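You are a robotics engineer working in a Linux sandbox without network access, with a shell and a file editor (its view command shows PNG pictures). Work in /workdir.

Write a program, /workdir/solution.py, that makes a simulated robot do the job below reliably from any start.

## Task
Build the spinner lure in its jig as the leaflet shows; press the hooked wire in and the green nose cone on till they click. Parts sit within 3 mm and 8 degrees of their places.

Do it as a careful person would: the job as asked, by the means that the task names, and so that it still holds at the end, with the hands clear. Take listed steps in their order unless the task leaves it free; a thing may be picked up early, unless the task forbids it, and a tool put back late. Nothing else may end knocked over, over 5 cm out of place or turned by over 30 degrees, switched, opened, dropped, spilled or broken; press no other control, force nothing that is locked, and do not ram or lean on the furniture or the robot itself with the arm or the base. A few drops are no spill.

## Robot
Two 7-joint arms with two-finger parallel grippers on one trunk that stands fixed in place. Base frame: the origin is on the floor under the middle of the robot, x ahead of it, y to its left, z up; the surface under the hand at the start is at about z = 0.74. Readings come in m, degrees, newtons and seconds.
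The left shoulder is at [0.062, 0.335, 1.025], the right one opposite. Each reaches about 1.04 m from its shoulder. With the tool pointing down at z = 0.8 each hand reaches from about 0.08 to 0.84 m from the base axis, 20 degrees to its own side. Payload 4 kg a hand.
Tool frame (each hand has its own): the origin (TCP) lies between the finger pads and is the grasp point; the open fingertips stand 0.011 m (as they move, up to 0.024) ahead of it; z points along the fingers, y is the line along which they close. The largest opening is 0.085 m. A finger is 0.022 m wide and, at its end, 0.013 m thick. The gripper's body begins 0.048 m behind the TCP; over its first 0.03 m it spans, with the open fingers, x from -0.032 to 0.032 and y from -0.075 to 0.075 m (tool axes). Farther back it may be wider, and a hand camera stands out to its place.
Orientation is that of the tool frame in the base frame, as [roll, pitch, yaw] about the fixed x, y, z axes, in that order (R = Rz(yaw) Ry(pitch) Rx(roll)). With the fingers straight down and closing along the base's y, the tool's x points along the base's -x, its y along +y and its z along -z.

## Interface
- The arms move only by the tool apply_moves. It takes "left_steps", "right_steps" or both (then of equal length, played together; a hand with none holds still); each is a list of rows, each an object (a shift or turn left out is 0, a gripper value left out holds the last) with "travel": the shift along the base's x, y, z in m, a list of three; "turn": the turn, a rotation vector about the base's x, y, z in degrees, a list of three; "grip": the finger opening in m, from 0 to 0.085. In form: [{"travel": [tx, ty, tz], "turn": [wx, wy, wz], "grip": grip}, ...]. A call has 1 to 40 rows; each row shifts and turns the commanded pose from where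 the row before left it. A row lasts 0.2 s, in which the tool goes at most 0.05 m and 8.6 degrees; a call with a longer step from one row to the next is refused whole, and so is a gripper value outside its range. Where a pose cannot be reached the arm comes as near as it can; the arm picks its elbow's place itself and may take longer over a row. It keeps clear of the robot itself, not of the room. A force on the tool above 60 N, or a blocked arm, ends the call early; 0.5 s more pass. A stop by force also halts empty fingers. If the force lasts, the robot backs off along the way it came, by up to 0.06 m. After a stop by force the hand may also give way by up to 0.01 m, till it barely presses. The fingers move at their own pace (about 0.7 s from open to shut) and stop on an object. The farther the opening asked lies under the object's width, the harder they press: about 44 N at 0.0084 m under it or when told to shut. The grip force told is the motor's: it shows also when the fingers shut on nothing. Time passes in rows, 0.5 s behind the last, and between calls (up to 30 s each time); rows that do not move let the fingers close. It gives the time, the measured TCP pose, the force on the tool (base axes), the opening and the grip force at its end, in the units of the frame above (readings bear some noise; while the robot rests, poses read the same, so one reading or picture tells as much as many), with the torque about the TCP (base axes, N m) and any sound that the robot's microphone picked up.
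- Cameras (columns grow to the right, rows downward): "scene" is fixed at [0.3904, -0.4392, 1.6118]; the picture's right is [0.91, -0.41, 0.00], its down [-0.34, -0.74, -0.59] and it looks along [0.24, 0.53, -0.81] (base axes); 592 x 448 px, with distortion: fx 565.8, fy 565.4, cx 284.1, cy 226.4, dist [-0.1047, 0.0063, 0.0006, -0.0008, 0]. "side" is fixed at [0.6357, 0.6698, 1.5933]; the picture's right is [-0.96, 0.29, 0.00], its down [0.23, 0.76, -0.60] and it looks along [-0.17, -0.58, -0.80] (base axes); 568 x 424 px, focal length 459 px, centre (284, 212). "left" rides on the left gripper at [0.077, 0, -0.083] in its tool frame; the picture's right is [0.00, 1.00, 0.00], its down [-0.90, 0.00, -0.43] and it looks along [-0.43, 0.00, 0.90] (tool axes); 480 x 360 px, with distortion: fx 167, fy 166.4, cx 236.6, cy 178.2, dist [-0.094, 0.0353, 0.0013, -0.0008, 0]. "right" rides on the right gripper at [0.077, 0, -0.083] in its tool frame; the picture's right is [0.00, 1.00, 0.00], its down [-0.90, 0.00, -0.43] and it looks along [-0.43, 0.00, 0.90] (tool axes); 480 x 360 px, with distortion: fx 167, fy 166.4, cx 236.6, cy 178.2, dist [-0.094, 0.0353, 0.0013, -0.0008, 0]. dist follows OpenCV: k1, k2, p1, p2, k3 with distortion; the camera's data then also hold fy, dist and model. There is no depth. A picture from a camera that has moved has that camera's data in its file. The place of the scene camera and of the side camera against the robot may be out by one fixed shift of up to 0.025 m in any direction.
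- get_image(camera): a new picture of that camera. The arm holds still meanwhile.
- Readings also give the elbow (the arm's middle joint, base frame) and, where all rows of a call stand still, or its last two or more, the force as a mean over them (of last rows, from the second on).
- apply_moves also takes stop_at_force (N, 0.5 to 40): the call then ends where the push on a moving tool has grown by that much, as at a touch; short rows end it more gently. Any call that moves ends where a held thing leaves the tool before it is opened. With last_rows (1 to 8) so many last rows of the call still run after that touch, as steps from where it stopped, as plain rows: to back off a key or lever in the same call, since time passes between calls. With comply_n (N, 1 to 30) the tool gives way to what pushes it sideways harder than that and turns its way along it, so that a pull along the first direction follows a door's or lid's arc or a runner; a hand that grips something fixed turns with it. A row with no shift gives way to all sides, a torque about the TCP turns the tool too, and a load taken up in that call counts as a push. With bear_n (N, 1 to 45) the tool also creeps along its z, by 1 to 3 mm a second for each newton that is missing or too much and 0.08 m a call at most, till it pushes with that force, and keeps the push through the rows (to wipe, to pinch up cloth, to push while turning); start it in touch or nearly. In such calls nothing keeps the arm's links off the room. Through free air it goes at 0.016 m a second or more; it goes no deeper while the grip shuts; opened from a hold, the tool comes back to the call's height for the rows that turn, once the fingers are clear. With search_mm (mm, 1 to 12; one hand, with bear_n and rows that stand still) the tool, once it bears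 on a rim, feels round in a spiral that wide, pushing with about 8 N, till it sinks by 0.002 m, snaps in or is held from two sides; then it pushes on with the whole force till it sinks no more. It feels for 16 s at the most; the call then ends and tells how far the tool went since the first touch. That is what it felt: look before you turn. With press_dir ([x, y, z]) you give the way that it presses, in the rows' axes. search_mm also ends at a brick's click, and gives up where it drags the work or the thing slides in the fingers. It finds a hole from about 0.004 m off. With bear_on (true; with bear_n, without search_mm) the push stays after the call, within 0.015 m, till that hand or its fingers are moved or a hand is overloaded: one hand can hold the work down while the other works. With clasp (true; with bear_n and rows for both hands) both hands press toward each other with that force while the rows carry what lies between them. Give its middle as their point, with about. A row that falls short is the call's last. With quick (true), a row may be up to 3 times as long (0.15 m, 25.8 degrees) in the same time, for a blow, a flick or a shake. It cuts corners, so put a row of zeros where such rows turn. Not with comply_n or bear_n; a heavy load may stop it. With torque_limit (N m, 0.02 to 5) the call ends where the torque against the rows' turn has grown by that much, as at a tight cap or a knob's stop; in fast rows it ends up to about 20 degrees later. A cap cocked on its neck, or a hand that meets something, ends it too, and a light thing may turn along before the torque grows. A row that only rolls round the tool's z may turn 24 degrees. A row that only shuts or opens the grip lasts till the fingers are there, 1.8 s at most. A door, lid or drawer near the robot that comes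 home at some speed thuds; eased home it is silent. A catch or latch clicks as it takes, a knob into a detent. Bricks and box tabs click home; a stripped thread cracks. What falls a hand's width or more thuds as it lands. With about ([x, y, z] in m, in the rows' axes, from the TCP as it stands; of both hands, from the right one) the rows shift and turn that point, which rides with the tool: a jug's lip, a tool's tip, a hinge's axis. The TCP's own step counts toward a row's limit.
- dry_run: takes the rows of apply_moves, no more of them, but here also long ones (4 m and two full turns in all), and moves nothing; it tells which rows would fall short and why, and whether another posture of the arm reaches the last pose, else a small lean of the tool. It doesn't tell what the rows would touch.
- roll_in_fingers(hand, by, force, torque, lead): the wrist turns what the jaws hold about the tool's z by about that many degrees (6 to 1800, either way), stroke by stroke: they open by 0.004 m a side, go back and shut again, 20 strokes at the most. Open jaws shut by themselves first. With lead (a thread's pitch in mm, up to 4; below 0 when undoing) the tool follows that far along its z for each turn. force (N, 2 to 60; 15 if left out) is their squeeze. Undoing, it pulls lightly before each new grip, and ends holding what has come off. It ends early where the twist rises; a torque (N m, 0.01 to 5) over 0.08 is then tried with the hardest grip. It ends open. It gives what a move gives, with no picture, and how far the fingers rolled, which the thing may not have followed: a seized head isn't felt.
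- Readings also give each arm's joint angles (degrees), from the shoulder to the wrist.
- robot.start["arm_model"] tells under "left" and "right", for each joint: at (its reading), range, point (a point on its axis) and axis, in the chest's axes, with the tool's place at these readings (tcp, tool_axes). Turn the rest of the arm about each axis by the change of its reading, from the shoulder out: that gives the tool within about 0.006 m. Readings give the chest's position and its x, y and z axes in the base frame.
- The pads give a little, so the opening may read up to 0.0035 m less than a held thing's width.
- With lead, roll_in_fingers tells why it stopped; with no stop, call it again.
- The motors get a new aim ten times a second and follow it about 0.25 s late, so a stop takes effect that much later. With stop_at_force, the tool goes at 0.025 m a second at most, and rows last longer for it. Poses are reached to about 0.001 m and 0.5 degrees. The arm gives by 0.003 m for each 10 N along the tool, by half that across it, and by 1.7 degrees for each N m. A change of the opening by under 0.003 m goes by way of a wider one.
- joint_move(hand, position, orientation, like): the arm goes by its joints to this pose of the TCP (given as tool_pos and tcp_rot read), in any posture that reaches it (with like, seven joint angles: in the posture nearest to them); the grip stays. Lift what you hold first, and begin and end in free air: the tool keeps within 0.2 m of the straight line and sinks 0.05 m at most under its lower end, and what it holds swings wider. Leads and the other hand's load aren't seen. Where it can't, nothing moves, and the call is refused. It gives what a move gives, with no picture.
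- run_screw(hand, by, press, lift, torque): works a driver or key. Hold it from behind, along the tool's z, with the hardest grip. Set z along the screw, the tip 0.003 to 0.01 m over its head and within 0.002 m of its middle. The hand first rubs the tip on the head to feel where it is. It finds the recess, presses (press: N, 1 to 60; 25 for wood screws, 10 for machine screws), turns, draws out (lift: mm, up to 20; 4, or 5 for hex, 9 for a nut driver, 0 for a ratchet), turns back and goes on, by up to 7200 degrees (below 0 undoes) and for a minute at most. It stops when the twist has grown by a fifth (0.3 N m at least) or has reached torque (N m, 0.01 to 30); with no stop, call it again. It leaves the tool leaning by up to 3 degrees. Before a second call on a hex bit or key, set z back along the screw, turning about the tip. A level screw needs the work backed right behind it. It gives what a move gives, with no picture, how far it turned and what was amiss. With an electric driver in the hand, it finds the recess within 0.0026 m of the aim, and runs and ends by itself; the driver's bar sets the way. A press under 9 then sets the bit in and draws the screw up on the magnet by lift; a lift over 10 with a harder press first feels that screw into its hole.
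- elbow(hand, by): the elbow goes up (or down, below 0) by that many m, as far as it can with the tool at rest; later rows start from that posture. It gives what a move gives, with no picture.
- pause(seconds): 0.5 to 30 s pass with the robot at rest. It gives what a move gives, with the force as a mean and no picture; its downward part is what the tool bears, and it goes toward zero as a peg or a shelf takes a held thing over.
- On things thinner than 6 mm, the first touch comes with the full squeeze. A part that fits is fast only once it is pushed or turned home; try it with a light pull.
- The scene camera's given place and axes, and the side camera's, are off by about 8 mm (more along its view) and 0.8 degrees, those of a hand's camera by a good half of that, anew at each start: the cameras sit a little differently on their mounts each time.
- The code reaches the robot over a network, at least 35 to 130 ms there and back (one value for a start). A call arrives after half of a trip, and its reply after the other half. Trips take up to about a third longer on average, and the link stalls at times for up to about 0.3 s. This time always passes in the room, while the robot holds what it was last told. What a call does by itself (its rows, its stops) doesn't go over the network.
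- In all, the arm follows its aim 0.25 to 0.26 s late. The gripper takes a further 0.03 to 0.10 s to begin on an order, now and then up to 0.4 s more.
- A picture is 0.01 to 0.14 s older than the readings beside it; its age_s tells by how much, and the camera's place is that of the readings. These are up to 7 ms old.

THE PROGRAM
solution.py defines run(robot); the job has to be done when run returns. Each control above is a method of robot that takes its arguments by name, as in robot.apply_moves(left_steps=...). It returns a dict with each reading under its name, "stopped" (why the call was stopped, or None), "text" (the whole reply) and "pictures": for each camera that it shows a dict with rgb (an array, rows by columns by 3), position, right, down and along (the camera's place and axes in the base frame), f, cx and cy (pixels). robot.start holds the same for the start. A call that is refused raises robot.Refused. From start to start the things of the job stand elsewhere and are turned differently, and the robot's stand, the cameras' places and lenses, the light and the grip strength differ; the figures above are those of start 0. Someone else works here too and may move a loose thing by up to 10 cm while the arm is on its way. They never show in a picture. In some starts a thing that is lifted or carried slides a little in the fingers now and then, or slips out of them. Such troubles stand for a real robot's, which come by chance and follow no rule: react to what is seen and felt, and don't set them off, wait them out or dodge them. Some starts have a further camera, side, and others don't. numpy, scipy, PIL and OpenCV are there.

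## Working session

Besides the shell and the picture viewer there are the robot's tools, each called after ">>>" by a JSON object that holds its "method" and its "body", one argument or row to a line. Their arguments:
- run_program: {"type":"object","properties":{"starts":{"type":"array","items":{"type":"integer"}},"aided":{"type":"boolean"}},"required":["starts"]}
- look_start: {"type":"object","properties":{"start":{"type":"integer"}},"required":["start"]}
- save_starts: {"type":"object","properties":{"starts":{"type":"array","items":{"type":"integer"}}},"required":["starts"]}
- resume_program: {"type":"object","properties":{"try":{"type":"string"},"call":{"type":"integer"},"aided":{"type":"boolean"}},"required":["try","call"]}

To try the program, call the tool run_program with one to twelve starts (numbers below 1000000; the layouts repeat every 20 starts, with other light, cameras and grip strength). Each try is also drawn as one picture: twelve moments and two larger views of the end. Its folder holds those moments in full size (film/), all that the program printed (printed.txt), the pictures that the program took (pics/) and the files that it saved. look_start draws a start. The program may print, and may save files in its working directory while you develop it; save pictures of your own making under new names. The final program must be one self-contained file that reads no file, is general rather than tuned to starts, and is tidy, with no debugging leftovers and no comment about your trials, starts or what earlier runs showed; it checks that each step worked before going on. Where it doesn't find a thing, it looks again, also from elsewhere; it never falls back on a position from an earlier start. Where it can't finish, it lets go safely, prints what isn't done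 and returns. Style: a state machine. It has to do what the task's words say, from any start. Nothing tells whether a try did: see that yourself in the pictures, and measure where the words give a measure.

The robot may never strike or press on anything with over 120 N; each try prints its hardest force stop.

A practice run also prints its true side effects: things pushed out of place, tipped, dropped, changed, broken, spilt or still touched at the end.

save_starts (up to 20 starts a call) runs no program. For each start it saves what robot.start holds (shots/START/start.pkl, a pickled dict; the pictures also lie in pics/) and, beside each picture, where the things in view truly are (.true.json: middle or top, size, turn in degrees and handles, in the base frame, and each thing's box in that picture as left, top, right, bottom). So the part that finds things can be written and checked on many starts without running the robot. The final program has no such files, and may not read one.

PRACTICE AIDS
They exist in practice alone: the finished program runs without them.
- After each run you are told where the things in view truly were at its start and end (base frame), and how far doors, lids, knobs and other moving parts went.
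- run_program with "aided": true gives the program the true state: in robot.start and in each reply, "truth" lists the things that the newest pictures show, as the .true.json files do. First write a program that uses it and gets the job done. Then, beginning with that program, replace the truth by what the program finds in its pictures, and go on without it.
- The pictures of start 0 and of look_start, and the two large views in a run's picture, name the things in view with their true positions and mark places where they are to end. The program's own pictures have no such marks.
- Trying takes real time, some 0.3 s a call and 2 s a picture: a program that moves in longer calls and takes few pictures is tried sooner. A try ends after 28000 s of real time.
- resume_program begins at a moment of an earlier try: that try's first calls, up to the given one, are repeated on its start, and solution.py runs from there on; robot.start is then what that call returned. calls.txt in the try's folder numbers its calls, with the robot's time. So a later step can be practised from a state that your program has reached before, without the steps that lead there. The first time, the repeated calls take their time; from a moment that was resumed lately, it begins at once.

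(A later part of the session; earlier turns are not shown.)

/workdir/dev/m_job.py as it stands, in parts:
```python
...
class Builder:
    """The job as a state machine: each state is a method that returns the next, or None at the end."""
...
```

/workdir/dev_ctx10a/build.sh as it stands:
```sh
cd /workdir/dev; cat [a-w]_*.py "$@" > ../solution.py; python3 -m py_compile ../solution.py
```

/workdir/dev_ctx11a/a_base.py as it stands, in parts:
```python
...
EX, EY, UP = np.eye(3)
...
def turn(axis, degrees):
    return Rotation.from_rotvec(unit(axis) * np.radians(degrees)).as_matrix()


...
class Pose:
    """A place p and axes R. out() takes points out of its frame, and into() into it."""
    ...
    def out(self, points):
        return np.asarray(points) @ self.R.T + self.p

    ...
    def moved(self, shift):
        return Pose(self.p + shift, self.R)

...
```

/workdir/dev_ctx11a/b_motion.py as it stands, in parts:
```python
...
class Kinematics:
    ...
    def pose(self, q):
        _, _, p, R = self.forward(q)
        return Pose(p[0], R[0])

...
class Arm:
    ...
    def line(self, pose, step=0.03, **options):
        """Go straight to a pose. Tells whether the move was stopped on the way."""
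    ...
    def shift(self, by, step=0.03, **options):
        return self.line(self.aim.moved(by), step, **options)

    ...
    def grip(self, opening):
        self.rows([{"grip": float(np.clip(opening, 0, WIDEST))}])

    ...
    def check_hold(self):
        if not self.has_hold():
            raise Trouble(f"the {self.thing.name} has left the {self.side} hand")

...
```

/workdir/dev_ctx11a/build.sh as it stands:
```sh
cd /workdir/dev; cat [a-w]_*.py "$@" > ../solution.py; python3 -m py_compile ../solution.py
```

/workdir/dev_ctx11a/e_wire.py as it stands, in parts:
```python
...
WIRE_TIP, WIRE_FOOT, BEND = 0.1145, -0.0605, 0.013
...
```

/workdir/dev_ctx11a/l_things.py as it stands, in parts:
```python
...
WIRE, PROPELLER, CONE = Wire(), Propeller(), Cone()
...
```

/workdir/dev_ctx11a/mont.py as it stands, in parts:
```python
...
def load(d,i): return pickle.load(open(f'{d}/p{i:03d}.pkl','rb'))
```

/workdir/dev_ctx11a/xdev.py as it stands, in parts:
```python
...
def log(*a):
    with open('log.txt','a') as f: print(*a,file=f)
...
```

```bash
cd /workdir/dev; cat b_motion.py
```

```text
# ---------------------------------------------------------------- kinematics

WIDEST, ALL_ROUND = 0.085, range(-180, 180, 20)
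LENS, LENS_DIP = Pose([0.077, 0, -0.083], frame([-0.43, 0, 0.903], EY)), 25.5
HAND_BALLS = np.array(
    [[0, y, -0.05, 0.027] for y in (-0.05, 0.05)]
    + [[0, y, -0.072, 0.036] for y in (-0.02, 0.02)]
    + [[0, 0, z, 0.047] for z in (-0.11, -0.15, -0.19, -0.23, -0.27)]
    + [[0.079, 0, -0.092, 0.024], [0.055, 0, -0.115, 0.018], [-0.058, 0, -0.10, 0.025]]
    + [[0.058, y, -0.165, 0.028] for y in (-0.028, 0.028)])


def tip_reach(gap):
    """How far the fingertips stand ahead of the TCP at an opening."""
    return np.interp(gap, [0, 0.02, 0.04, 0.06, 0.085], [0.024, 0.0235, 0.022, 0.0185, 0.011])


def hand_balls(gap):
    """Balls (x, y, z, radius) in the tool frame that cover the hand, the first four its fingers' ends."""
    fingers = [[0, side * (gap / 2 + out), tip_reach(gap) - back, radius]
               for back, out, radius in ((0.009, 0.005, 0.012), (0.027, 0.006, 0.013), (0.052, 0.012, 0.018))
               for side in (-1, 1)]
    return np.vstack([fingers, HAND_BALLS])


def finger_boxes(gap):
    """The middles of both fingers' ends in the tool frame, and their half size."""
    return (np.array([[0, side * (gap / 2 + 0.0065), tip_reach(gap) - 0.02] for side in (-1, 1)]),
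            np.array([0.011, 0.0065, 0.02]))


def spin(axis, angles):
    """Rotations by many angles (radians) about one axis."""
    k = np.cross(np.eye(3), axis)
    angles = np.asarray(angles)[..., None, None]
    return np.eye(3) + np.sin(angles) * k + (1 - np.cos(angles)) * (k @ k)


def zyz(R, sign):
    """The angles (radians) about z, y and z that make up rotations, the middle one with this sign."""
    return (np.arctan2(sign * R[..., 1, 2], sign * R[..., 0, 2]),
            sign * np.arccos(np.clip(R[..., 2, 2], -1, 1)),
            np.arctan2(sign * R[..., 2, 1], -sign * R[..., 2, 0]))


class Kinematics:
    """One arm: where its links are at given joint angles, and which angles reach a pose."""

    def __init__(self, model, chest):
        self.at = np.array(model["at"])
        self.low, self.high = np.array(model["range"]).T
        self.points = chest.out(model["point"])
        self.axes = unit(np.array(model["axis"]) @ chest.R.T)
        x, _, z = np.array(model["tool_axes"])
        self.tool = chest @ Pose(model["tcp"], frame(z, x))
        points, axes, tcp, R = (a[0] for a in self.forward(np.zeros(7)))
        self.signs = np.sign([a[2] if i % 2 == 0 else a[1] for i, a in enumerate(axes)])
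        self.shoulder = np.array([*points[0, :2], points[1, 2]])
        self.upper, self.fore, self.hand = np.diff([*points[[1, 3, 5], 2], tcp[2]])
        self.upright = R

    def forward(self, q):
        q = np.atleast_2d(q)
        R, p = np.tile(np.eye(3), (len(q), 1, 1)), np.zeros((len(q), 3))
        points, axes = [], []
        for point, axis, change in zip(self.points, self.axes, np.radians(q - self.at).T):
            points.append(R @ point + p)
            axes.append(R @ axis)
            R = R @ spin(axis, change)
            p = points[-1] - R @ point
        return np.stack(points, 1), np.stack(axes, 1), R @ self.tool.p + p, R @ self.tool.R

    def pose(self, q):
        _, _, p, R = self.forward(q)
        return Pose(p[0], R[0])

    def balls(self, q, carried):
        """Balls that cover the arm and what it carries, for each row of joint angles."""
        points, _, p, R = self.forward(q)
        links = [points[:, a] + t * (points[:, a + 2] - points[:, a])
                 for a in (1, 3) for t in (0.2, 0.4, 0.6, 0.8, 1.0)]
        centres = np.concatenate([p[:, None] + carried[:, :3] @ R.transpose(0, 2, 1), np.stack(links, 1)], 1)
        return centres, np.r_[carried[:, 3], np.full(len(links), 0.06)]

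    def postures(self, pose):
        """Joint angles that about reach a pose, with a cost for each, the easiest first."""
        reach = pose.p - self.hand * pose.z - self.shoulder
        length = norm(reach)
        bend = (length ** 2 - self.upper ** 2 - self.fore ** 2) / (2 * self.upper * self.fore)
        if not -0.75 < bend < 0.92:
            return np.zeros((0, 7)), np.zeros(0)
        bend = np.arccos(bend)
        swivel = np.arange(-80.0, 81.0, 8.0)
        along = (self.upper ** 2 - self.fore ** 2 + length ** 2) / (2 * length)
        raised = spin(unit(reach), np.radians(swivel)) @ frame(reach, UP)[:, 0]
        elbow = along * unit(reach) + np.sqrt(self.upper ** 2 - along ** 2) * raised
        hinge = unit(np.cross(elbow, reach))
        upper = np.stack([np.cross(hinge, unit(elbow)), hinge, unit(elbow)], -1)
        wrist = (upper @ spin(EY, bend)).transpose(0, 2, 1) @ pose.R @ self.upright.T
        q = np.vstack([np.stack([*zyz(upper, 1), np.full(len(swivel), bend), *zyz(wrist, sign)], -1)
                       for sign in (1, -1)])
        q = np.degrees(q) * self.signs
        margin = np.minimum(q - self.low, self.high - q)
        outward = -20 * np.sign(self.shoulder[1])
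        cost = (np.sum(np.clip(1 - margin / 35, 0, None) ** 2, 1) * 3
                + 3 * np.clip(1 - np.abs(q[:, 5]) / 35, 0, None) ** 2
                + 2 * np.clip(1 - np.abs(q[:, 1]) / 20, 0, None) ** 2
                + ((np.tile(swivel, 2) - outward) / 60) ** 2)
        order = [i for i in np.argsort(cost) if margin[i].min() > 7]
        return q[order], cost[order]

    def refined(self, q, pose):
        """The joint angles near q that reach the pose exactly, or None."""
        q = np.array(q, float)
        for _ in range(12):
            points, axes, p, R = (a[0] for a in self.forward(q))
            error = np.r_[pose.p - p, 0.3 * np.radians(turn_between(R, pose.R))]
            if norm(error) < 0.3 * MM:
                return q if np.all((q > self.low + 3) & (q < self.high - 3)) else None
            J = np.vstack([np.cross(axes, p - points).T, 0.3 * axes.T])
            q += np.degrees(J.T @ np.linalg.solve(J @ J.T + 1e-4 * np.eye(6), error))
        return None


# ------------------------------------------------------------------ obstacles

def box_distance(local, half):
    over = np.abs(local) - half
    return norm(np.maximum(over, 0)) + np.minimum(over.max(-1), 0)


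def behind_box(eye, points, pose, half):
    """Which points a box hides from an eye."""
    start, way = pose.into(eye), (points - eye) @ pose.R + 1e-9
    ends = (-half - start) / way, (half - start) / way
    return np.maximum(np.minimum(*ends).max(-1), 0) < np.minimum(np.maximum(*ends).min(-1), 1)


def balls_at(pose, balls):
    return np.column_stack([pose.out(balls[:, :3]), balls[:, 3]])


class Room:
    """What the arms have to keep clear of: the table, and boxes that stand on it."""

    def __init__(self, table_z):
        self.table_z = table_z
        self.boxes, self.screens = {}, {}

    def put(self, name, pose, size):
        self.boxes[name] = (pose, np.asarray(size) / 2)

    def distances(self, points, skip=()):
        """How far points are from the table and from each box."""
        return [points[..., 2] - self.table_z] + [box_distance(pose.into(points), half)
                                                  for name, (pose, half) in self.boxes.items() if name not in skip]

    def distance(self, points, skip=()):
        return np.min(self.distances(points, skip), 0)

    def near(self, point, within):
        """The room with no more than its solid things near a point."""
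        room = copy.copy(self)
        room.boxes = {name: (pose, half) for name, (pose, half) in self.boxes.items()
                      if name != "parts" and box_distance(pose.into(point), half) < within}
        return room

    def hides(self, eye, point):
        """Whether a point lies behind the jig or the board's wooden block."""
        return any(behind_box(eye, point, pose, half) and box_distance(pose.into(point), half) > 0
                   for name, (pose, half) in self.boxes.items() if name in ("plate", "block", "holder"))

    def put_screens(self, poses, size):
        """Replace the boxes that also block the cameras' view."""
        solids = {name: box for name, box in self.boxes.items() if name not in self.screens}
        self.screens = {f"screen {number}": (pose, size / 2) for number, pose in enumerate(poses)}
        self.boxes = solids | self.screens


# --------------------------------------------------------------------- motion

class Arm:
    """One arm with its gripper: planned moves, straight moves and the latest readings."""

    def __init__(self, robot, side, room):
        start = robot.start
        self.robot, self.side, self.room, self.other = robot, side, room, None
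        chest = Pose(start["chest position"], np.array(start["chest axes"]).T)
        self.kin = Kinematics(start["arm_model"][side], chest)
        self.thing, self.held, self.width, self.dropped = None, None, 0, False
        self.lens, self.open_view, self.sounds = LENS, None, ""
        self.note_readings(start)
        self.aim = self.pose

    def note_readings(self, reply):
        side, stop = self.side, str(reply.get("stopped"))
        self.dropped |= f"({side} hand)" in stop and "left the tool" in stop
        self.pose = Pose(reply[side + "_tool_pos"],
                         Rotation.from_euler("xyz", reply[side + "_tcp_rot"], degrees=True).as_matrix())
        self.q = np.array(reply[side + "_joint angles"])
        self.gap = reply[side + "_finger_gap"]
        self.force = np.array(reply[side + "_wrist_force"])

    def read(self, reply):
        self.sounds += str(reply.get("heard") or "")
        self.note_readings(reply)
        self.other.note_readings(reply)
        return reply

    def imagined(self, q, gap):
        """This arm, with empty fingers, at other joint angles."""
        arm = copy.copy(self)
        arm.q, arm.gap, arm.thing = q, gap, None
        return arm

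    def hold(self, pose):
        """Note that the held thing is now at this pose."""
        self.held = self.pose.inv() @ pose

    @property
    def load(self):
        """Where the held thing is."""
        return self.pose @ self.held

    def tool_for(self, pose):
        """The tool's pose that puts the held thing at a pose."""
        return pose @ self.held.inv()

    def balls(self, q, gap=None):
        carried = [] if self.thing is None else [balls_at(self.held, self.thing.balls[::3])]
        return self.kin.balls(q, np.vstack([hand_balls(self.gap if gap is None else gap), *carried]))

    def shape(self):
        """Balls that cover this arm where it now is, and boxes for its fingers' ends."""
        centres, radii = self.kin.balls(self.q, hand_balls(self.gap)[4:])
        middles, half = finger_boxes(self.gap)
        return (np.column_stack([centres[0] + self.pose.p - self.kin.pose(self.q).p, radii]),
                [(self.pose @ Pose(middle), half + 1.2 * MM) for middle in middles])

    def clearances(self, q, gap=None, reaching=False):
        """The room left to each obstacle at each row of joint angles; reaching, the hand may go among the parts."""
        centres, radii = self.balls(q, gap)
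        others, other_radii = self.other.balls(self.other.q)
        to_arm = (norm(centres[:, :, None] - others[0]) - other_radii).min(-1) - 0.01
        posts = ([-0.02, 0], 2.0, 0.06), (self.kin.shoulder[:2], 1.0, 0.06), (self.other.kin.shoulder[:2], 1.13, 0.085)
        to_post = np.min([norm(centres[..., :2] - foot) - radius + (centres[..., 2] > top)
                          for foot, top, radius in posts], 0)
        to_room = self.room.distances(centres, ("parts",) if reaching else ())
        return (np.stack([to_arm, to_post, *to_room], 1) - radii)[..., 4 * reaching:].min(-1)

    def clearance(self, q, gap=None, reaching=False):
        return self.clearances(q, gap, reaching).min()

    def posture(self, pose, margin=0.008, near=None, gap=None):
        """The easiest free posture for a pose, and its cost; (None, inf) where there is none."""
        options, costs = self.kin.postures(pose)
        if near is not None and len(options):
            costs = costs + norm(options - near) / 120
        for i in np.argsort(costs)[:12]:
            q = self.kin.refined(options[i], pose)
            if q is not None and self.clearance(q, gap) > margin:
                return q, costs[i]
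        return None, np.inf

    def is_free(self, way, goal, margin, widest=np.inf):
        """Whether a piece of the way to a goal keeps a margin to all things, and within a width of the straight line.

        Near the way's ends the margin is no more than the room that there is.
        """
        legs = [np.linspace(a, b, 3 + int(np.abs(b - a).max() / 2)) for a, b in zip(way, way[1:])]
        q = np.vstack([self.q, goal, *legs])
        tcp = self.kin.forward(q)[2]
        if norm((tcp[:, None] - np.linspace(tcp[0], tcp[1], 20))[..., :2]).min(1).max() > widest:
            return False
        free, needed = self.clearances(q), margin
        for end in (0, 1):
            far = norm(tcp - tcp[end])[:, None]
            needed = np.minimum(needed, free[end] + 0.1 * far + np.clip(-free[end], 0, 0.5 * far) - 0.003)
        return bool(np.all(free > needed))

    def detours(self, goal):
        """Lists of joint angles to pass through on the way to a goal, the plainest first."""
        start, end = self.kin.pose(self.q).p, self.kin.pose(goal).p

        def via(share, rise, back):
            q, place = self.q + share * (goal - self.q), start + share * (end - start)
            axes, inward = self.kin.pose(q).R, unit((self.kin.shoulder - place) * [1, 1, 0]) * (self.thing is None)
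            return self.kin.refined(q, Pose(place + rise * (UP + 0.4 * inward) - back * axes[:, 2], axes))

        yield []
        for room in (0, 0.04, 0.08, 0.14, 0.22):
            for shares in ([0.5], [0], [1], [0, 1], [0.25, 0.5, 0.75], [0, 0.25, 0.5, 0.75, 1]):
                for back in (0, room):
                    stops = [via(share, room - back, back) for share in shares]
                    if all(q is not None for q in stops):
                        yield stops

    def explore(self, goal, margin):
        """Grow trees of free joint moves from here and from the goal. Gives the way by which they meet, or None."""
        random, trees = np.random.default_rng(0), ([[self.q]], [[goal]])
        for step in range(1500):
            tree, other = trees[step % 2], trees[1 - step % 2]
            way = tree[random.integers(len(tree))]
            q = np.clip(way[-1] + random.normal(0, random.choice([4, 10, 25]), 7), self.kin.low + 8, self.kin.high - 8)
            if self.clearance(q) > 0 and self.is_free([way[-1], q], goal, margin):
                tree.append([*way, q])
                rest = min(other, key=lambda rest: norm(rest[-1] - q))
                if self.is_free([q, rest[-1]], goal, margin):
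                    return [*way, q, *rest[::-1]][::-1 if step % 2 else 1]
        return None

    def route(self, goal, margin):
        """Joint angles to pass through on a free way to the goal. A load is not swung wide if that can be helped."""
        for widest in (np.inf,) if self.thing is None else (0.05, np.inf):
            for stops in self.detours(goal):
                if self.is_free([self.q, *stops, goal], goal, margin, widest):
                    return [*stops, goal]
        for margin in (margin, 0.01):
            way, stops = self.explore(goal, margin), []
            while way and len(way) > 1:
                skip = next((i for i in range(len(way) - 1, 1, -1) if self.is_free([way[0], way[i]], goal, margin)), 1)
                way = way[skip:]
                stops.append(way[0])
            if stops:
                return stops
        raise NoWay(f"the {self.side} arm has no free way")

    def go(self, pose, q=None, margin=0.025):
        """Go to a pose by the joints, along a way that is free."""
        if q is None:
            q, _ = self.posture(pose, near=self.q)
        if q is None:
            raise NoWay(f"the {self.side} arm does not reach {np.round(pose.p, 3)}")
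        stops = self.route(q, margin)
        for stop in stops:
            self.joint_leg(stop, pose if stop is stops[-1] else self.kin.pose(stop))

    def carry(self, pose, q):
        """Take a small load to a pose, keeping it low over the table for the level part of the way."""
        goal = (pose @ self.held).p
        way = (self.load.p - goal) * [1, 1, 0]
        if norm(way) > 0.15:
            low = pose.moved(0.11 * unit(way) + (self.room.table_z + 0.08 - goal[2]) * UP)
            low_q = self.kin.refined(q, low)
            if low_q is not None and self.clearance(low_q) > 0.012:
                with contextlib.suppress(NoWay):
                    self.go(low, low_q, 0.012)
        self.go(pose, q)

    def go_cheapest(self, options, margin, suits=lambda q, pose: True):
        """Go to the cheapest of some poses, each given with a cost. Gives that pose, or None if there is no way."""
        ranked, blocked = [], 0
        for cost, pose in options:
            postures, costs = self.kin.postures(pose)
            if len(costs):
                ranked.append((cost + (costs + norm(postures - self.q) / 120).min(), pose))
        for _, pose in sorted(ranked, key=lambda option: option[0])[:150]:
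            q, _ = self.posture(pose, margin, self.q)
            if q is not None and suits(q, pose) and blocked < 6:
                try:
                    self.go(pose, q)
                    return pose
                except NoWay:
                    blocked += 1
        return None

    def gets_down(self, lift):
        """A test of whether the hand can come down by a lift from a posture and a pose."""
        def test(q, pose):
            q = self.kin.refined(q, pose.moved(-lift))
            return q is not None and self.imagined(q, self.gap).clearance(q, reaching=True) > 0.002

        return test

    def joint_leg(self, q, pose, depth=0):
        """One joint move, halved where the tool would stray far from a straight line or the robot refuses it."""
        tcp = self.kin.forward(self.q + np.linspace(0, 1, 9)[:, None] * (q - self.q))[2]
        strays = norm(tcp - np.linspace(tcp[0], tcp[-1], 9)).max() > 0.15
        sinks = tcp[:, 2].min() < min(tcp[0, 2], tcp[-1, 2]) - 0.035
        if depth >= 3 or not (strays or sinks):
            try:
                reply = self.read(self.robot.joint_move(
                    hand=self.side, position=pose.p.tolist(), like=q.tolist(),
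                    orientation=Rotation.from_matrix(pose.R).as_euler("xyz", degrees=True).tolist()))
                self.aim = self.pose if reply["stopped"] else pose
                if norm(self.pose.p - pose.p) > 0.01:
                    raise Trouble(f"the {self.side} arm was stopped: {reply['stopped']}")
                return
            except self.robot.Refused as refusal:
                if depth >= 3:
                    raise NoWay(f"the {self.side} arm's move was refused: {refusal}")
        middle = (self.q + q) / 2
        with contextlib.suppress(NoWay):
            self.joint_leg(middle, self.kin.pose(middle), depth + 1)
        self.joint_leg(q, pose, depth + 1)

    def rows(self, rows, **options):
        try:
            return self.read(self.robot.apply_moves(**{self.side + "_steps": rows}, **options))
        except self.robot.Refused as refusal:
            raise Trouble(f"the {self.side} arm's move was refused: {refusal}")

    def line(self, pose, step=0.03, **options):
        """Go straight to a pose. Tells whether the move was stopped on the way."""
        shift, rotation = pose.p - self.aim.p, turn_between(self.aim.R, pose.R)
        count = int(min(40, max(1, np.ceil(norm(shift) / step), np.ceil(norm(rotation) / 6))))
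        reply = self.rows([{"travel": (shift / count).tolist(), "turn": (rotation / count).tolist()}] * count,
                          **options)
        arrived = not reply["stopped"] and norm(self.pose.p - pose.p) < 0.012
        self.aim = pose if arrived else self.pose
        return not arrived

    def shift(self, by, step=0.03, **options):
        return self.line(self.aim.moved(by), step, **options)

    def creep(self, pose, step, forces=(3.5, 5)):
        """Go straight to a pose, pushing with no more than each force in turn. Tells whether the tool got there."""
        return any(not self.line(pose, step, stop_at_force=force) for force in forces)

    def settle(self, pose, within=0.4 * MM, tries=4):
        """Correct the aim till the tool is measured to be at a pose."""
        for _ in range(tries):
            rotation = turn_between(self.pose.R, pose.R)
            if norm(pose.p - self.pose.p) < within and norm(rotation) < 0.6:
                return
            self.line(self.aim.nudged([*(pose.p - self.pose.p), *np.radians(rotation) * (norm(rotation) > 0.3)]))

    def feel_down(self):
        """Bear down lightly, feel round till the load sinks, follow it down, and take the push off again."""
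        self.rows([{}], bear_n=4, search_mm=3, press_dir=[0, 0, -1])
        self.aim = self.pose
        self.shift(0.0003 * max(self.force[2], 0) * UP)

    def grip(self, opening):
        self.rows([{"grip": float(np.clip(opening, 0, WIDEST))}])

    def take(self, thing, pose, narrowest, widest):
        """Shut the fingers on a thing at this pose, whose width in the grip should lie between two bounds."""
        self.grip(0)
        self.thing, self.held = thing, thing.gripped(self.pose.inv() @ pose, self.gap)
        self.width, self.dropped = max(self.gap, narrowest), False
        if not max(narrowest - 0.002, 0.5 * narrowest - 0.0007) < self.gap < widest + 0.002:
            raise Trouble(f"the {self.side} hand has no proper hold of the {thing.name}")

    def has_hold(self):
        return self.thing is not None and not self.dropped and self.gap > 0.6 * self.width - 0.0008

    def check_hold(self):
        if not self.has_hold():
            raise Trouble(f"the {self.thing.name} has left the {self.side} hand")

    def release(self, opening):
        self.grip(opening)
        self.thing = None

    def rise(self, margin=0.015, gaps=(None,)):
        """Go straight up till the hand is clear of the room, as it is or at some other openings."""
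        for _ in range(5):
            shapes = [self.balls(self.q, gap) for gap in gaps]
            free = min((self.room.distance(centres) - radii).min() for centres, radii in shapes)
            if free > margin or self.shift(0.03 * UP, stop_at_force=6):
                return

    def prepare(self, opening):
        """Bring the empty fingers to an opening, where they have the room for it."""
        self.rise(0.003, np.linspace(self.gap, opening, 4))
        self.grip(opening)

    def pull(self, lift):
        """Lift the load a little. Gives the force that then draws the tool down."""
        self.rows([{"travel": [0, 0, lift]}] + [{}] * 5)
        self.aim = self.aim.moved(lift * UP)
        return -self.force[2]

    def look(self):
        view = View(self.robot.get_image(camera=self.side)["pictures"][self.side], self)
        if self.open_view is None:
            self.open_view = view
        return view

    def look_at(self, points, distances, headings, slants, rises=(5, 18, -8)):
        """A list with a picture of some points, empty where the arm can take none.

        The camera looks toward a heading, a slant off straight down, and has the first point
        a rise above the picture's middle. What is listed first is preferred.
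        """
        if self.gap < WIDEST - 0.004:
            self.grip(WIDEST)
        points, hand, options = np.atleast_2d(points), hand_balls(WIDEST), []
        for ranked in itertools.product(*map(enumerate, (distances, headings, slants, rises))):
            ranks, (distance, heading, slant, rise) = zip(*ranked)
            axes = leaning(heading, slant + LENS_DIP - rise)
            eye = points[0] + distance * bearing(heading + 180, slant)
            tool = Pose(eye - axes @ self.lens.p, axes)
            free = (self.room.distance(tool.out(hand[:, :3])) - hand[:, 3]).min()
            if free > 0.01 and self.open_view.from_tool(tool).sees(points, 8).all():
                cost = np.dot(ranks, [1, 0.5 * (headings is not ALL_ROUND), 0.8, 0.2])
                options.append((cost + 4 * self.room.hides(eye, points[0]), tool))
        return [self.look()] if self.go_cheapest(options, 0.01) else []
```

```bash
cd /workdir/dev; cat > xinj3.py <<'EOF'
def INJECT(spy,wrap):
    n=int(os.getcwd().split('start')[-1]) if 'start' in os.getcwd() else 0; done=[]; kind=n%4
    pc=Builder.press_cone
    def press_cone(b):
        if done: return pc(b)
        done.append(1); a=b.left
        depth,tilt={0:(.003,18),1:(.004,14),2:(.0025,10),3:(.005,8)}[kind]
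        tip=b.wire.out(WIRE_TIP*UP); now=tip[2]-(a.load.p[2]-CONE.half)
        log('  INJECT perch',depth,tilt,'now in by %.1f'%(now*1000))
        a.shift((now-depth)*UP,.002)
        pivot=tip-depth/2*UP
        a.line(Pose(pivot,turn(a.pose.y,-tilt))@a.aim.moved(-pivot)); a.grip(0.03); a.shift(-.03*a.pose.z); a.grip(0)
        a.check_hold()
    Builder.press_cone=press_cone
EOF
sh build.sh xdev.py xjob.py xinj3.py; tail -30 /workdir/runs/045_start211/printed.txt
```

```text
The hooked wire is in place.
Setback: the left arm was stopped: stopped (left hand): the held thing left the tool; the commanded pose is now the measured one.
Setback: the orange skirt has left the left hand.
The orange skirt is in place.
The brass body is in place.
The red bead is in place.
The propeller is in place.
The yellow bead is in place.
Setback: the nose cone has left the left hand.
Not done: fitting the nose cone.
```

>>> {"method": "run_program", "body": {
  "starts": [180,182,183,189],
  "aided": true
}}

```text
start 180: the program ran to its end; ended at 1118 s after 654 calls; force stops 0; side effects: none; picture: runs/049_start180/film.png
truly, at the start (base frame, m): lure skirt middle [0.514, 0.304, 0.762], turned -109.0 degrees; brass lure body middle [0.547, 0.376, 0.763], turned 143.0 degrees; red bead middle [0.463, 0.43, 0.747], turned 51.0 degrees; lure propeller middle [0.577, 0.426, 0.747], turned -157.0 degrees; yellow bead middle [0.542, 0.058, 0.746], turned -83.0 degrees; hooked wire middle [0.404, 0.323, 0.75], turned 66.0 degrees; nose cone middle [0.669, 0.253, 0.754], turned -156.0 degrees; lure parts board middle [0.52, 0.245, 0.761], turned -90.0 degrees; lure jig middle [0.51, -0.115, 0.766], turned -90.0 degrees
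truly, at the end (base frame, m): lure skirt middle [0.51, -0.102, 0.837], turned -106.0 degrees; brass lure body middle [0.51, -0.102, 0.864], turned 136.0 degrees; red bead middle [0.51, -0.102, 0.885], turned 50.0 degrees; lure propeller middle [0.51, -0.102, 0.9], turned 90.0 degrees; yellow bead middle [0.51, -0.102, 0.913], turned -17.0 degrees; hooked wire middle [0.51, -0.113, 0.843], turned -89.0 degrees; nose cone middle [0.51, -0.102, 0.935], turned 88.0 degrees; yellow beaded hook middle [0.427, -0.408, 0.756], turned -82.0 degrees; blue beaded hook middle [0.512, -0.426, 0.756], turned -96.0 degrees; yellow rig braid middle [0.44, -0.513, 0.75]; rig parts board middle [0.52, -0.525, 0.747], turned -90.0 degrees; red beaded hook middle [0.609, -0.412, 0.756], turned -76.0 degrees; yellow lead weight middle [0.446, -0.597, 0.757], turned -104.0 degrees; red rig braid middle [0.608, -0.519, 0.75]; lure jig middle [0.51, -0.115, 0.766], turned -90.0 degrees; lure parts board middle [0.52, 0.245, 0.761], turned -90.0 degrees
The hooked wire is in place.
The orange skirt is in place.
Setback: the left arm was stopped: stopped (left hand): the held thing left the tool; the commanded pose is now the measured one.
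The brass body is in place.
The red bead is in place.
The propeller is in place.
Setback: the yellow bead has left the left hand.
The yellow bead is in place.
Setback: the nose cone has left the left hand.
Setback: the nose cone is not to be seen on the wire.
Setback: the nose cone is not to be seen on the wire.
Setback: the nose cone is not to be seen on the wire.
The nose cone is in place.
The lure is built.

start 182: the program ran to its end; ended at 816 s after 485 calls; force stops 0; side effects: none; picture: runs/049_start182/film.png
truly, at the start (base frame, m): lure skirt middle [0.405, 0.281, 0.753], turned -21.0 degrees; brass lure body middle [0.463, 0.193, 0.763], turned 112.0 degrees; red bead middle [0.523, 0.246, 0.747], turned -123.0 degrees; lure propeller middle [0.482, 0.122, 0.756], turned 89.0 degrees; yellow bead middle [0.586, -0.055, 0.746], turned 74.0 degrees; hooked wire middle [0.385, 0.015, 0.752], turned -145.0 degrees; nose cone middle [0.271, 0.119, 0.763], turned -86.0 degrees; lure parts board middle [0.374, 0.059, 0.761], turned -90.0 degrees; lure jig middle [0.41, -0.265, 0.766], turned -90.0 degrees; lure leaflet middle [0.715, -0.009, 0.873], turned -88.0 degrees
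truly, at the end (base frame, m): lure skirt middle [0.412, -0.25, 0.837], turned 12.0 degrees; brass lure body middle [0.411, -0.25, 0.864], turned 162.0 degrees; red bead middle [0.411, -0.25, 0.885], turned -120.0 degrees; lure propeller middle [0.411, -0.251, 0.9], turned -88.0 degrees; yellow bead middle [0.411, -0.25, 0.913], turned 1.0 degrees; hooked wire middle [0.411, -0.261, 0.843], turned -89.0 degrees; nose cone middle [0.411, -0.25, 0.935], turned 89.0 degrees; blue beaded hook middle [0.413, -0.576, 0.756], turned -96.0 degrees; yellow beaded hook middle [0.327, -0.558, 0.756], turned -82.0 degrees; red beaded hook middle [0.509, -0.562, 0.756], turned -76.0 degrees; yellow rig braid middle [0.341, -0.663, 0.75]; blue rig braid middle [0.421, -0.678, 0.75]; rig parts board middle [0.42, -0.675, 0.747], turned -90.0 degrees; yellow lead weight middle [0.346, -0.747, 0.757], turned -104.0 degrees; lure jig middle [0.412, -0.263, 0.766], turned -89.0 degrees; lure parts board middle [0.374, 0.059, 0.761], turned -90.0 degrees
The hooked wire is in place.
The orange skirt is in place.
The brass body is in place.
The red bead is in place.
The propeller is in place.
The yellow bead is in place.
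Setback: the nose cone has left the left hand.
The nose cone is in place.
The lure is built.

start 183: the program ran to its end; ended at 685 s after 438 calls; force stops 0; side effects: none; picture: runs/049_start183/film.png
truly, at the start (base frame, m): lure skirt middle [0.538, -0.019, 0.762], turned 43.0 degrees; brass lure body middle [0.378, 0.131, 0.754], turned -48.0 degrees; red bead middle [0.72, 0.135, 0.747], turned 40.0 degrees; lure propeller middle [0.432, 0.183, 0.756], turned -138.0 degrees; yellow bead middle [0.366, 0.083, 0.746], turned -94.0 degrees; hooked wire middle [0.601, -0.049, 0.749], turned 178.0 degrees; nose cone middle [0.36, 0.048, 0.754], turned -117.0 degrees; lure jig middle [0.51, -0.265, 0.766], turned -90.0 degrees; lure parts board middle [0.529, 0.093, 0.761], turned -88.0 degrees; lure leaflet middle [0.825, -0.134, 0.873], turned -89.0 degrees; yellow beaded hook middle [0.427, -0.558, 0.756], turned -82.0 degrees; blue beaded hook middle [0.513, -0.575, 0.756], turned -96.0 degrees; red beaded hook middle [0.609, -0.562, 0.756], turned -76.0 degrees
truly, at the end (base frame, m): lure skirt middle [0.51, -0.252, 0.837], turned 57.0 degrees; brass lure body middle [0.51, -0.252, 0.864], turned -4.0 degrees; red bead middle [0.511, -0.252, 0.885], turned 23.0 degrees; lure propeller middle [0.51, -0.252, 0.9], turned -91.0 degrees; yellow bead middle [0.51, -0.252, 0.913], turned -49.0 degrees; hooked wire middle [0.51, -0.263, 0.843], turned -89.0 degrees; nose cone middle [0.51, -0.252, 0.935], turned -90.0 degrees; yellow beaded hook middle [0.427, -0.558, 0.756], turned -82.0 degrees; blue beaded hook middle [0.513, -0.575, 0.756], turned -96.0 degrees; yellow rig braid middle [0.441, -0.663, 0.75]; blue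 rig braid middle [0.521, -0.678, 0.75]; rig parts board middle [0.52, -0.675, 0.747], turned -90.0 degrees; red beaded hook middle [0.609, -0.562, 0.756], turned -76.0 degrees; yellow lead weight middle [0.446, -0.747, 0.757], turned -104.0 degrees; red rig braid middle [0.608, -0.669, 0.75]; lure jig middle [0.51, -0.265, 0.766], turned -90.0 degrees
The hooked wire is in place.
The orange skirt is in place.
The brass body is in place.
The red bead is in place.
The propeller is in place.
The yellow bead is in place.
Setback: the nose cone has left the left hand.
The nose cone is in place.
The lure is built.

start 189: the program ran to its end; ended at 785 s after 510 calls; force stops 0; side effects: none; picture: runs/049_start189/film.png
truly, at the start (base frame, m): lure skirt middle [0.299, -0.059, 0.758], turned -157.0 degrees; brass lure body middle [0.294, 0.087, 0.754], turned -107.0 degrees; red bead middle [0.391, 0.061, 0.756], turned -81.0 degrees; lure propeller middle [0.41, 0.213, 0.749], turned -102.0 degrees; yellow bead middle [0.552, 0.088, 0.746], turned -175.0 degrees; hooked wire middle [0.334, 0.235, 0.745], turned 171.0 degrees; nose cone middle [0.469, 0.241, 0.754], turned 158.0 degrees; lure jig middle [0.41, -0.315, 0.766], turned -90.0 degrees; lure parts board middle [0.42, 0.045, 0.761], turned -90.0 degrees; lure leaflet middle [0.77, -0.14, 0.873], turned -90.0 degrees
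truly, at the end (base frame, m): lure skirt middle [0.411, -0.301, 0.837], turned -10.0 degrees; brass lure body middle [0.411, -0.301, 0.864], turned -29.0 degrees; red bead middle [0.411, -0.301, 0.885], turned -37.0 degrees; lure propeller middle [0.411, -0.301, 0.9], turned 92.0 degrees; yellow bead middle [0.411, -0.301, 0.913], turned -111.0 degrees; hooked wire middle [0.411, -0.312, 0.843], turned -89.0 degrees; nose cone middle [0.411, -0.301, 0.935], turned -89.0 degrees; blue beaded hook middle [0.413, -0.626, 0.756], turned -96.0 degrees; yellow beaded hook middle [0.327, -0.608, 0.756], turned -82.0 degrees; red beaded hook middle [0.509, -0.612, 0.756], turned -76.0 degrees; yellow rig braid middle [0.341, -0.713, 0.75]; blue rig braid middle [0.421, -0.728, 0.75]; rig parts board middle [0.42, -0.725, 0.747], turned -90.0 degrees; yellow lead weight middle [0.346, -0.797, 0.757], turned -104.0 degrees; lure jig middle [0.411, -0.314, 0.766], turned -89.0 degrees; lure parts board middle [0.42, 0.045, 0.761], turned -90.0 degrees
The hooked wire is in place.
The orange skirt is in place.
The brass body is in place.
The red bead is in place.
The propeller is in place.
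The yellow bead is in place.
Setback: the nose cone has left the left hand.
The nose cone is in place.
The lure is built.
```

```bash
cd /workdir/runs; for d in 049_start*; do echo == $d; sed -n '/INJECT/,$p' $d/log.txt | cut -c1-170; done
```

```text
== 049_start180
  INJECT perch 0.003 18 now in by 8.0
  gap 0.0 [-0.2  0.  -0.7]
recover:nose cone c524 p98 t889 cpu42
check:nose cone c527 p98 t899 cpu42
    unseen nose cone
  seated None None None
  shaft 3 [ 0.4 -0.8 -0. ] dir -0.5 tilt 0.0 roll 0
    unseen nose cone
  seated None None None
locate:nose cone c536 p103 t915 cpu43
  at [-1.3  2.6 -1.3] tilt 0/24 yaw 10 accept
accept:nose cone c544 p106 t941 cpu44
check_eye:nose cone c544 p106 t941 cpu44
    unseen nose cone
  seated None None None
  !! the nose cone is not to be seen on the wire
recover:nose cone c547 p108 t945 cpu45
check:nose cone c549 p108 t957 cpu45
    unseen nose cone
  seated None None None
  shaft 3 [ 0.7 -0.6 -0. ] dir -0.5 tilt 0.0 roll 0
    unseen nose cone
  seated None None None
locate:nose cone c558 p113 t971 cpu45
  at [-1.4  0.9 -2.9] tilt 18/24 yaw 9 accept
accept:nose cone c564 p116 t983 cpu47
check_eye:nose cone c564 p116 t983 cpu47
    unseen nose cone
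  seated None None None
  !! the nose cone is not to be seen on the wire
recover:nose cone c567 p118 t986 cpu47
check:nose cone c568 p118 t992 cpu47
    unseen nose cone
  seated None None None
  shaft 3 [ 0.7 -0.8 -0. ] dir -0.6 tilt 0.0 roll 0
    unseen nose cone
  seated None None None
locate:nose cone c577 p123 t1006 cpu48
  at [-1.1  0.7 -3.1] tilt 19/24 yaw 7 accept
accept:nose cone c583 p126 t1018 cpu49
check_eye:nose cone c583 p126 t1018 cpu49
    unseen nose cone
  seated None None None
  !! the nose cone is not to be seen on the wire
recover:nose cone c586 p128 t1021 cpu50
check:nose cone c587 p128 t1027 cpu50
    unseen nose cone
  seated None None None
  shaft 3 [ 0.5 -0.5 -0.1] dir -0.4 tilt 0.0 roll 0
    unseen nose cone
  seated None None None
locate:nose cone c596 p133 t1042 cpu50
  at [-1.4  0.9 -2.5] tilt 19/24 yaw 10 pick
pick:nose cone c602 p136 t1054 cpu52
  grasp l cost 0.0 open 31/15 head -105 tilt 19 [-4.7 -0.  16.7]
  gap 14.7 [-0.2 -0.1 -0.4]
  pull -0.3
  pull 0.5
thread:nose cone c618 p137 t1074 cpu52
  shaft 3 [ 0.6 -0.1 -0.1] dir -0.7 tilt 0.0 roll 0
  load(3) [ 0.2  0.2 -0.1] tilt 0/1 yaw 4 moved [-1.2 -0.3  0.6] [-4.  0.  6.] gap 14.7
    felt [ 510.6 -101.9  932.7] [-0.7  0.3  1.2] ('stopped in row 1 (left hand): it sank and bears again, or is held from two sides; the commanded pose is now th', None)
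press_cone:nose cone c634 p140 t1094 cpu53
  skew -2.2 true 87.0 -90.0
    l  snap short 5.3 F [-2.5  2.5  8.4] load [ 510.5 -102.   931.2] 
  pressed True [ 510.2 -101.8  931.2] 22.3
check:nose cone c646 p141 t1104 cpu53
  seated [-0.3 -0.3  0.2] tilt 0/0 yaw -1 skew -3.0 true 88.0 [ 0.2 -0.8  1.7]
accept:nose cone c648 p143 t1104 cpu53
check_blades:nose cone c648 p143 t1104 cpu53
  seated [-0.1 -0.1 -0.9] yaw 1 tilt 0/0 skew 0.9 true 90.0 [ 0.  -0.6 -0.8]
  TRUE [0.51, -0.102, 0.935] 88.0 0 jig [0.51, -0.115] -90.0
next_thing:nose cone c652 p145 t1108 cpu54
finish: c653 p145 t1113 cpu54
END t1118 calls 654 pics 145 {'get_image': (145, 163), 'joint_move': (228, 810), 'apply_moves': (281, 638)}
== 049_start182
  INJECT perch 0.0025 10 now in by 8.0
  gap 0.1 [-0.1  0.4  0. ]
recover:nose cone c439 p88 t739 cpu39
check:nose cone c442 p88 t749 cpu39
    unseen nose cone
  seated None None None
  shaft 3 [ 1.1 -0.9 -0. ] dir 0.0 tilt 0.0 roll 0
  seated [-0.7  0.4 -0.4] tilt 0/0 yaw 2 skew 0.0 true 89.0 [-1.4 -0.6  2.1]
accept:nose cone c450 p93 t759 cpu40
check_eye:nose cone c450 p93 t759 cpu40
  seated [-0.7 -0.5 -0.3] tilt 0/0 yaw -0 skew -2.5 true 89.0 [-0.5 -0.6  2.2]
  eye -> tamp
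tamp:nose cone c454 p95 t764 cpu40
  gap 0.0 [ 0.  -0.4  0.5]
    r stop  short 2.4 F [-1.4  0.   0.8] load None 
    r  snap short 2.4 F [-0.3 -1.8  6.3] load None 
  pressed True [ 411.5 -250.7  865.2] 14.3
check:nose cone c471 p95 t792 cpu40
    unseen nose cone
  seated None None None
  shaft 3 [ 0.6 -1.1 -0. ] dir -0.1 tilt 0.0 roll 0
  seated [ 0.   0.1 -0.6] tilt 0/0 yaw 2 skew 0.0 true 89.0 [-1.3 -0.3  1. ]
accept:nose cone c480 p100 t803 cpu41
check_blades:nose cone c480 p100 t803 cpu41
  seated [ 0.4  0.2 -1.3] yaw -1 tilt 0/0 skew -0.1 true -88.0 [-0.3  0.  -1.2]
  TRUE [0.411, -0.25, 0.935] 89.0 0 jig [0.412, -0.263] -89.0
next_thing:nose cone c483 p102 t806 cpu42
finish: c484 p102 t810 cpu42
END t816 calls 485 pics 102 {'get_image': (102, 116), 'joint_move': (170, 641), 'apply_moves': (213, 540)}
== 049_start183
  INJECT perch 0.005 8 now in by 8.3
  gap 0.0 [ 0.7  0.3 -1. ]
recover:nose cone c388 p69 t607 cpu33
check:nose cone c392 p69 t617 cpu33
    unseen nose cone
  seated None None None
  shaft 3 [0.5 0.1 0. ] dir -1.0 tilt 0.0 roll 0
  seated [ 1.2  0.8 -0.8] tilt 0/0 yaw 0 skew 0.0 true -90.0 [-0.8  0.7  1.7]
accept:nose cone c400 p74 t627 cpu34
check_eye:nose cone c400 p74 t627 cpu34
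  seated [ 0.7  0.5 -0.6] tilt 0/0 yaw -0 skew -0.5 true -90.0 [-0.5  0.2  1.9]
  eye -> tamp
tamp:nose cone c404 p76 t632 cpu34
  gap 0.0 [0.2 0.4 0.4]
    r  snap short 4.5 F [-1.2  1.   8.4] load None 
  pressed True [ 510.6 -252.3  866.3] 25.1
check:nose cone c421 p76 t660 cpu34
    unseen nose cone
  seated None None None
  shaft 3 [ 0.1 -0.1  0. ] dir -1.0 tilt 0.0 roll 0
  seated [ 0.7  0.5 -0.9] tilt 0/0 yaw 0 skew 0.0 true -90.0 [-0.7  0.6  0.6]
accept:nose cone c430 p81 t671 cpu35
check_blades:nose cone c430 p81 t671 cpu35
  seated [-0.  -0.2  1.4] yaw 1 tilt 0/0 skew -0.3 true -91.0 [ 0.1 -0.1  1.4]
  TRUE [0.51, -0.252, 0.935] -90.0 0 jig [0.51, -0.265] -90.0
next_thing:nose cone c433 p83 t675 cpu36
finish: c434 p83 t679 cpu36
END t685 calls 435 pics 83 {'get_image': (83, 94), 'joint_move': (139, 487), 'apply_moves': (213, 503)}
== 049_start189
  INJECT perch 0.004 14 now in by 6.9
  gap 0.2 [0.1 0.3 0.9]
recover:nose cone c443 p81 t699 cpu36
check:nose cone c447 p81 t710 cpu36
    unseen nose cone
  seated None None None
  shaft 3 [ 0.2 -0.  -0. ] dir -0.2 tilt 0.0 roll 0
  seated [0.4 1.1 0.2] tilt 0/0 yaw -18 skew 0.0 true -71.0 [-1.1  0.4  2.7]
accept:nose cone c455 p86 t720 cpu36
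check_eye:nose cone c455 p86 t720 cpu36
  seated [0.1 0.5 0.2] tilt 0/0 yaw 2 skew 20.0 true -71.0 [-0.5  0.1  2.7]
  eye -> pick
pick:nose cone c459 p88 t725 cpu37
  grasp l cost 0.0 open 31/15 head -73 tilt 38 [-4.7  0.  16.7]
  gap 14.9 [0.5 0.7 0.4]
  pull -1.5
  pull 0.3
thread:nose cone c473 p89 t742 cpu37
  shaft 3 [ 0.5 -0.4 -0. ] dir -0.1 tilt 0.0 roll 0
  load(3) [-0.2 -0.2  0.1] tilt 0/0 yaw 1 moved [0.3 0.2 0. ] [-0.  0.  0.] gap 14.9
    felt [ 411.3 -301.   933.2] [-0.1  0.1  0.7] ('stopped in row 1 (left hand): it sank and bears again, or is held from two sides; the commanded pose is now th', None)
press_cone:nose cone c488 p92 t761 cpu38
  skew 2.4 true -89.0 -89.0
    l  snap short 7.5 F [-2.7  6.8 10.9] load [ 411. -301.  932.] 
  pressed True [ 410.9 -300.6  931.9] 39.7
check:nose cone c502 p93 t772 cpu38
  seated [-0.6 -0.1  0.5] tilt 0/0 yaw -2 skew -1.5 true -89.0 [-0.4 -0.9  2. ]
accept:nose cone c504 p95 t772 cpu38
check_blades:nose cone c504 p95 t772 cpu38
  seated [-0.1 -0.2  2.8] yaw -1 tilt 0/0 skew -0.0 true 92.0 [-0.3 -0.4  2.8]
  TRUE [0.411, -0.301, 0.935] -89.0 0 jig [0.411, -0.314] -89.0
next_thing:nose cone c508 p97 t776 cpu40
finish: c509 p97 t779 cpu40
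END t785 calls 510 pics 97 {'get_image': (97, 112), 'joint_move': (163, 573), 'apply_moves': (250, 607)}
```

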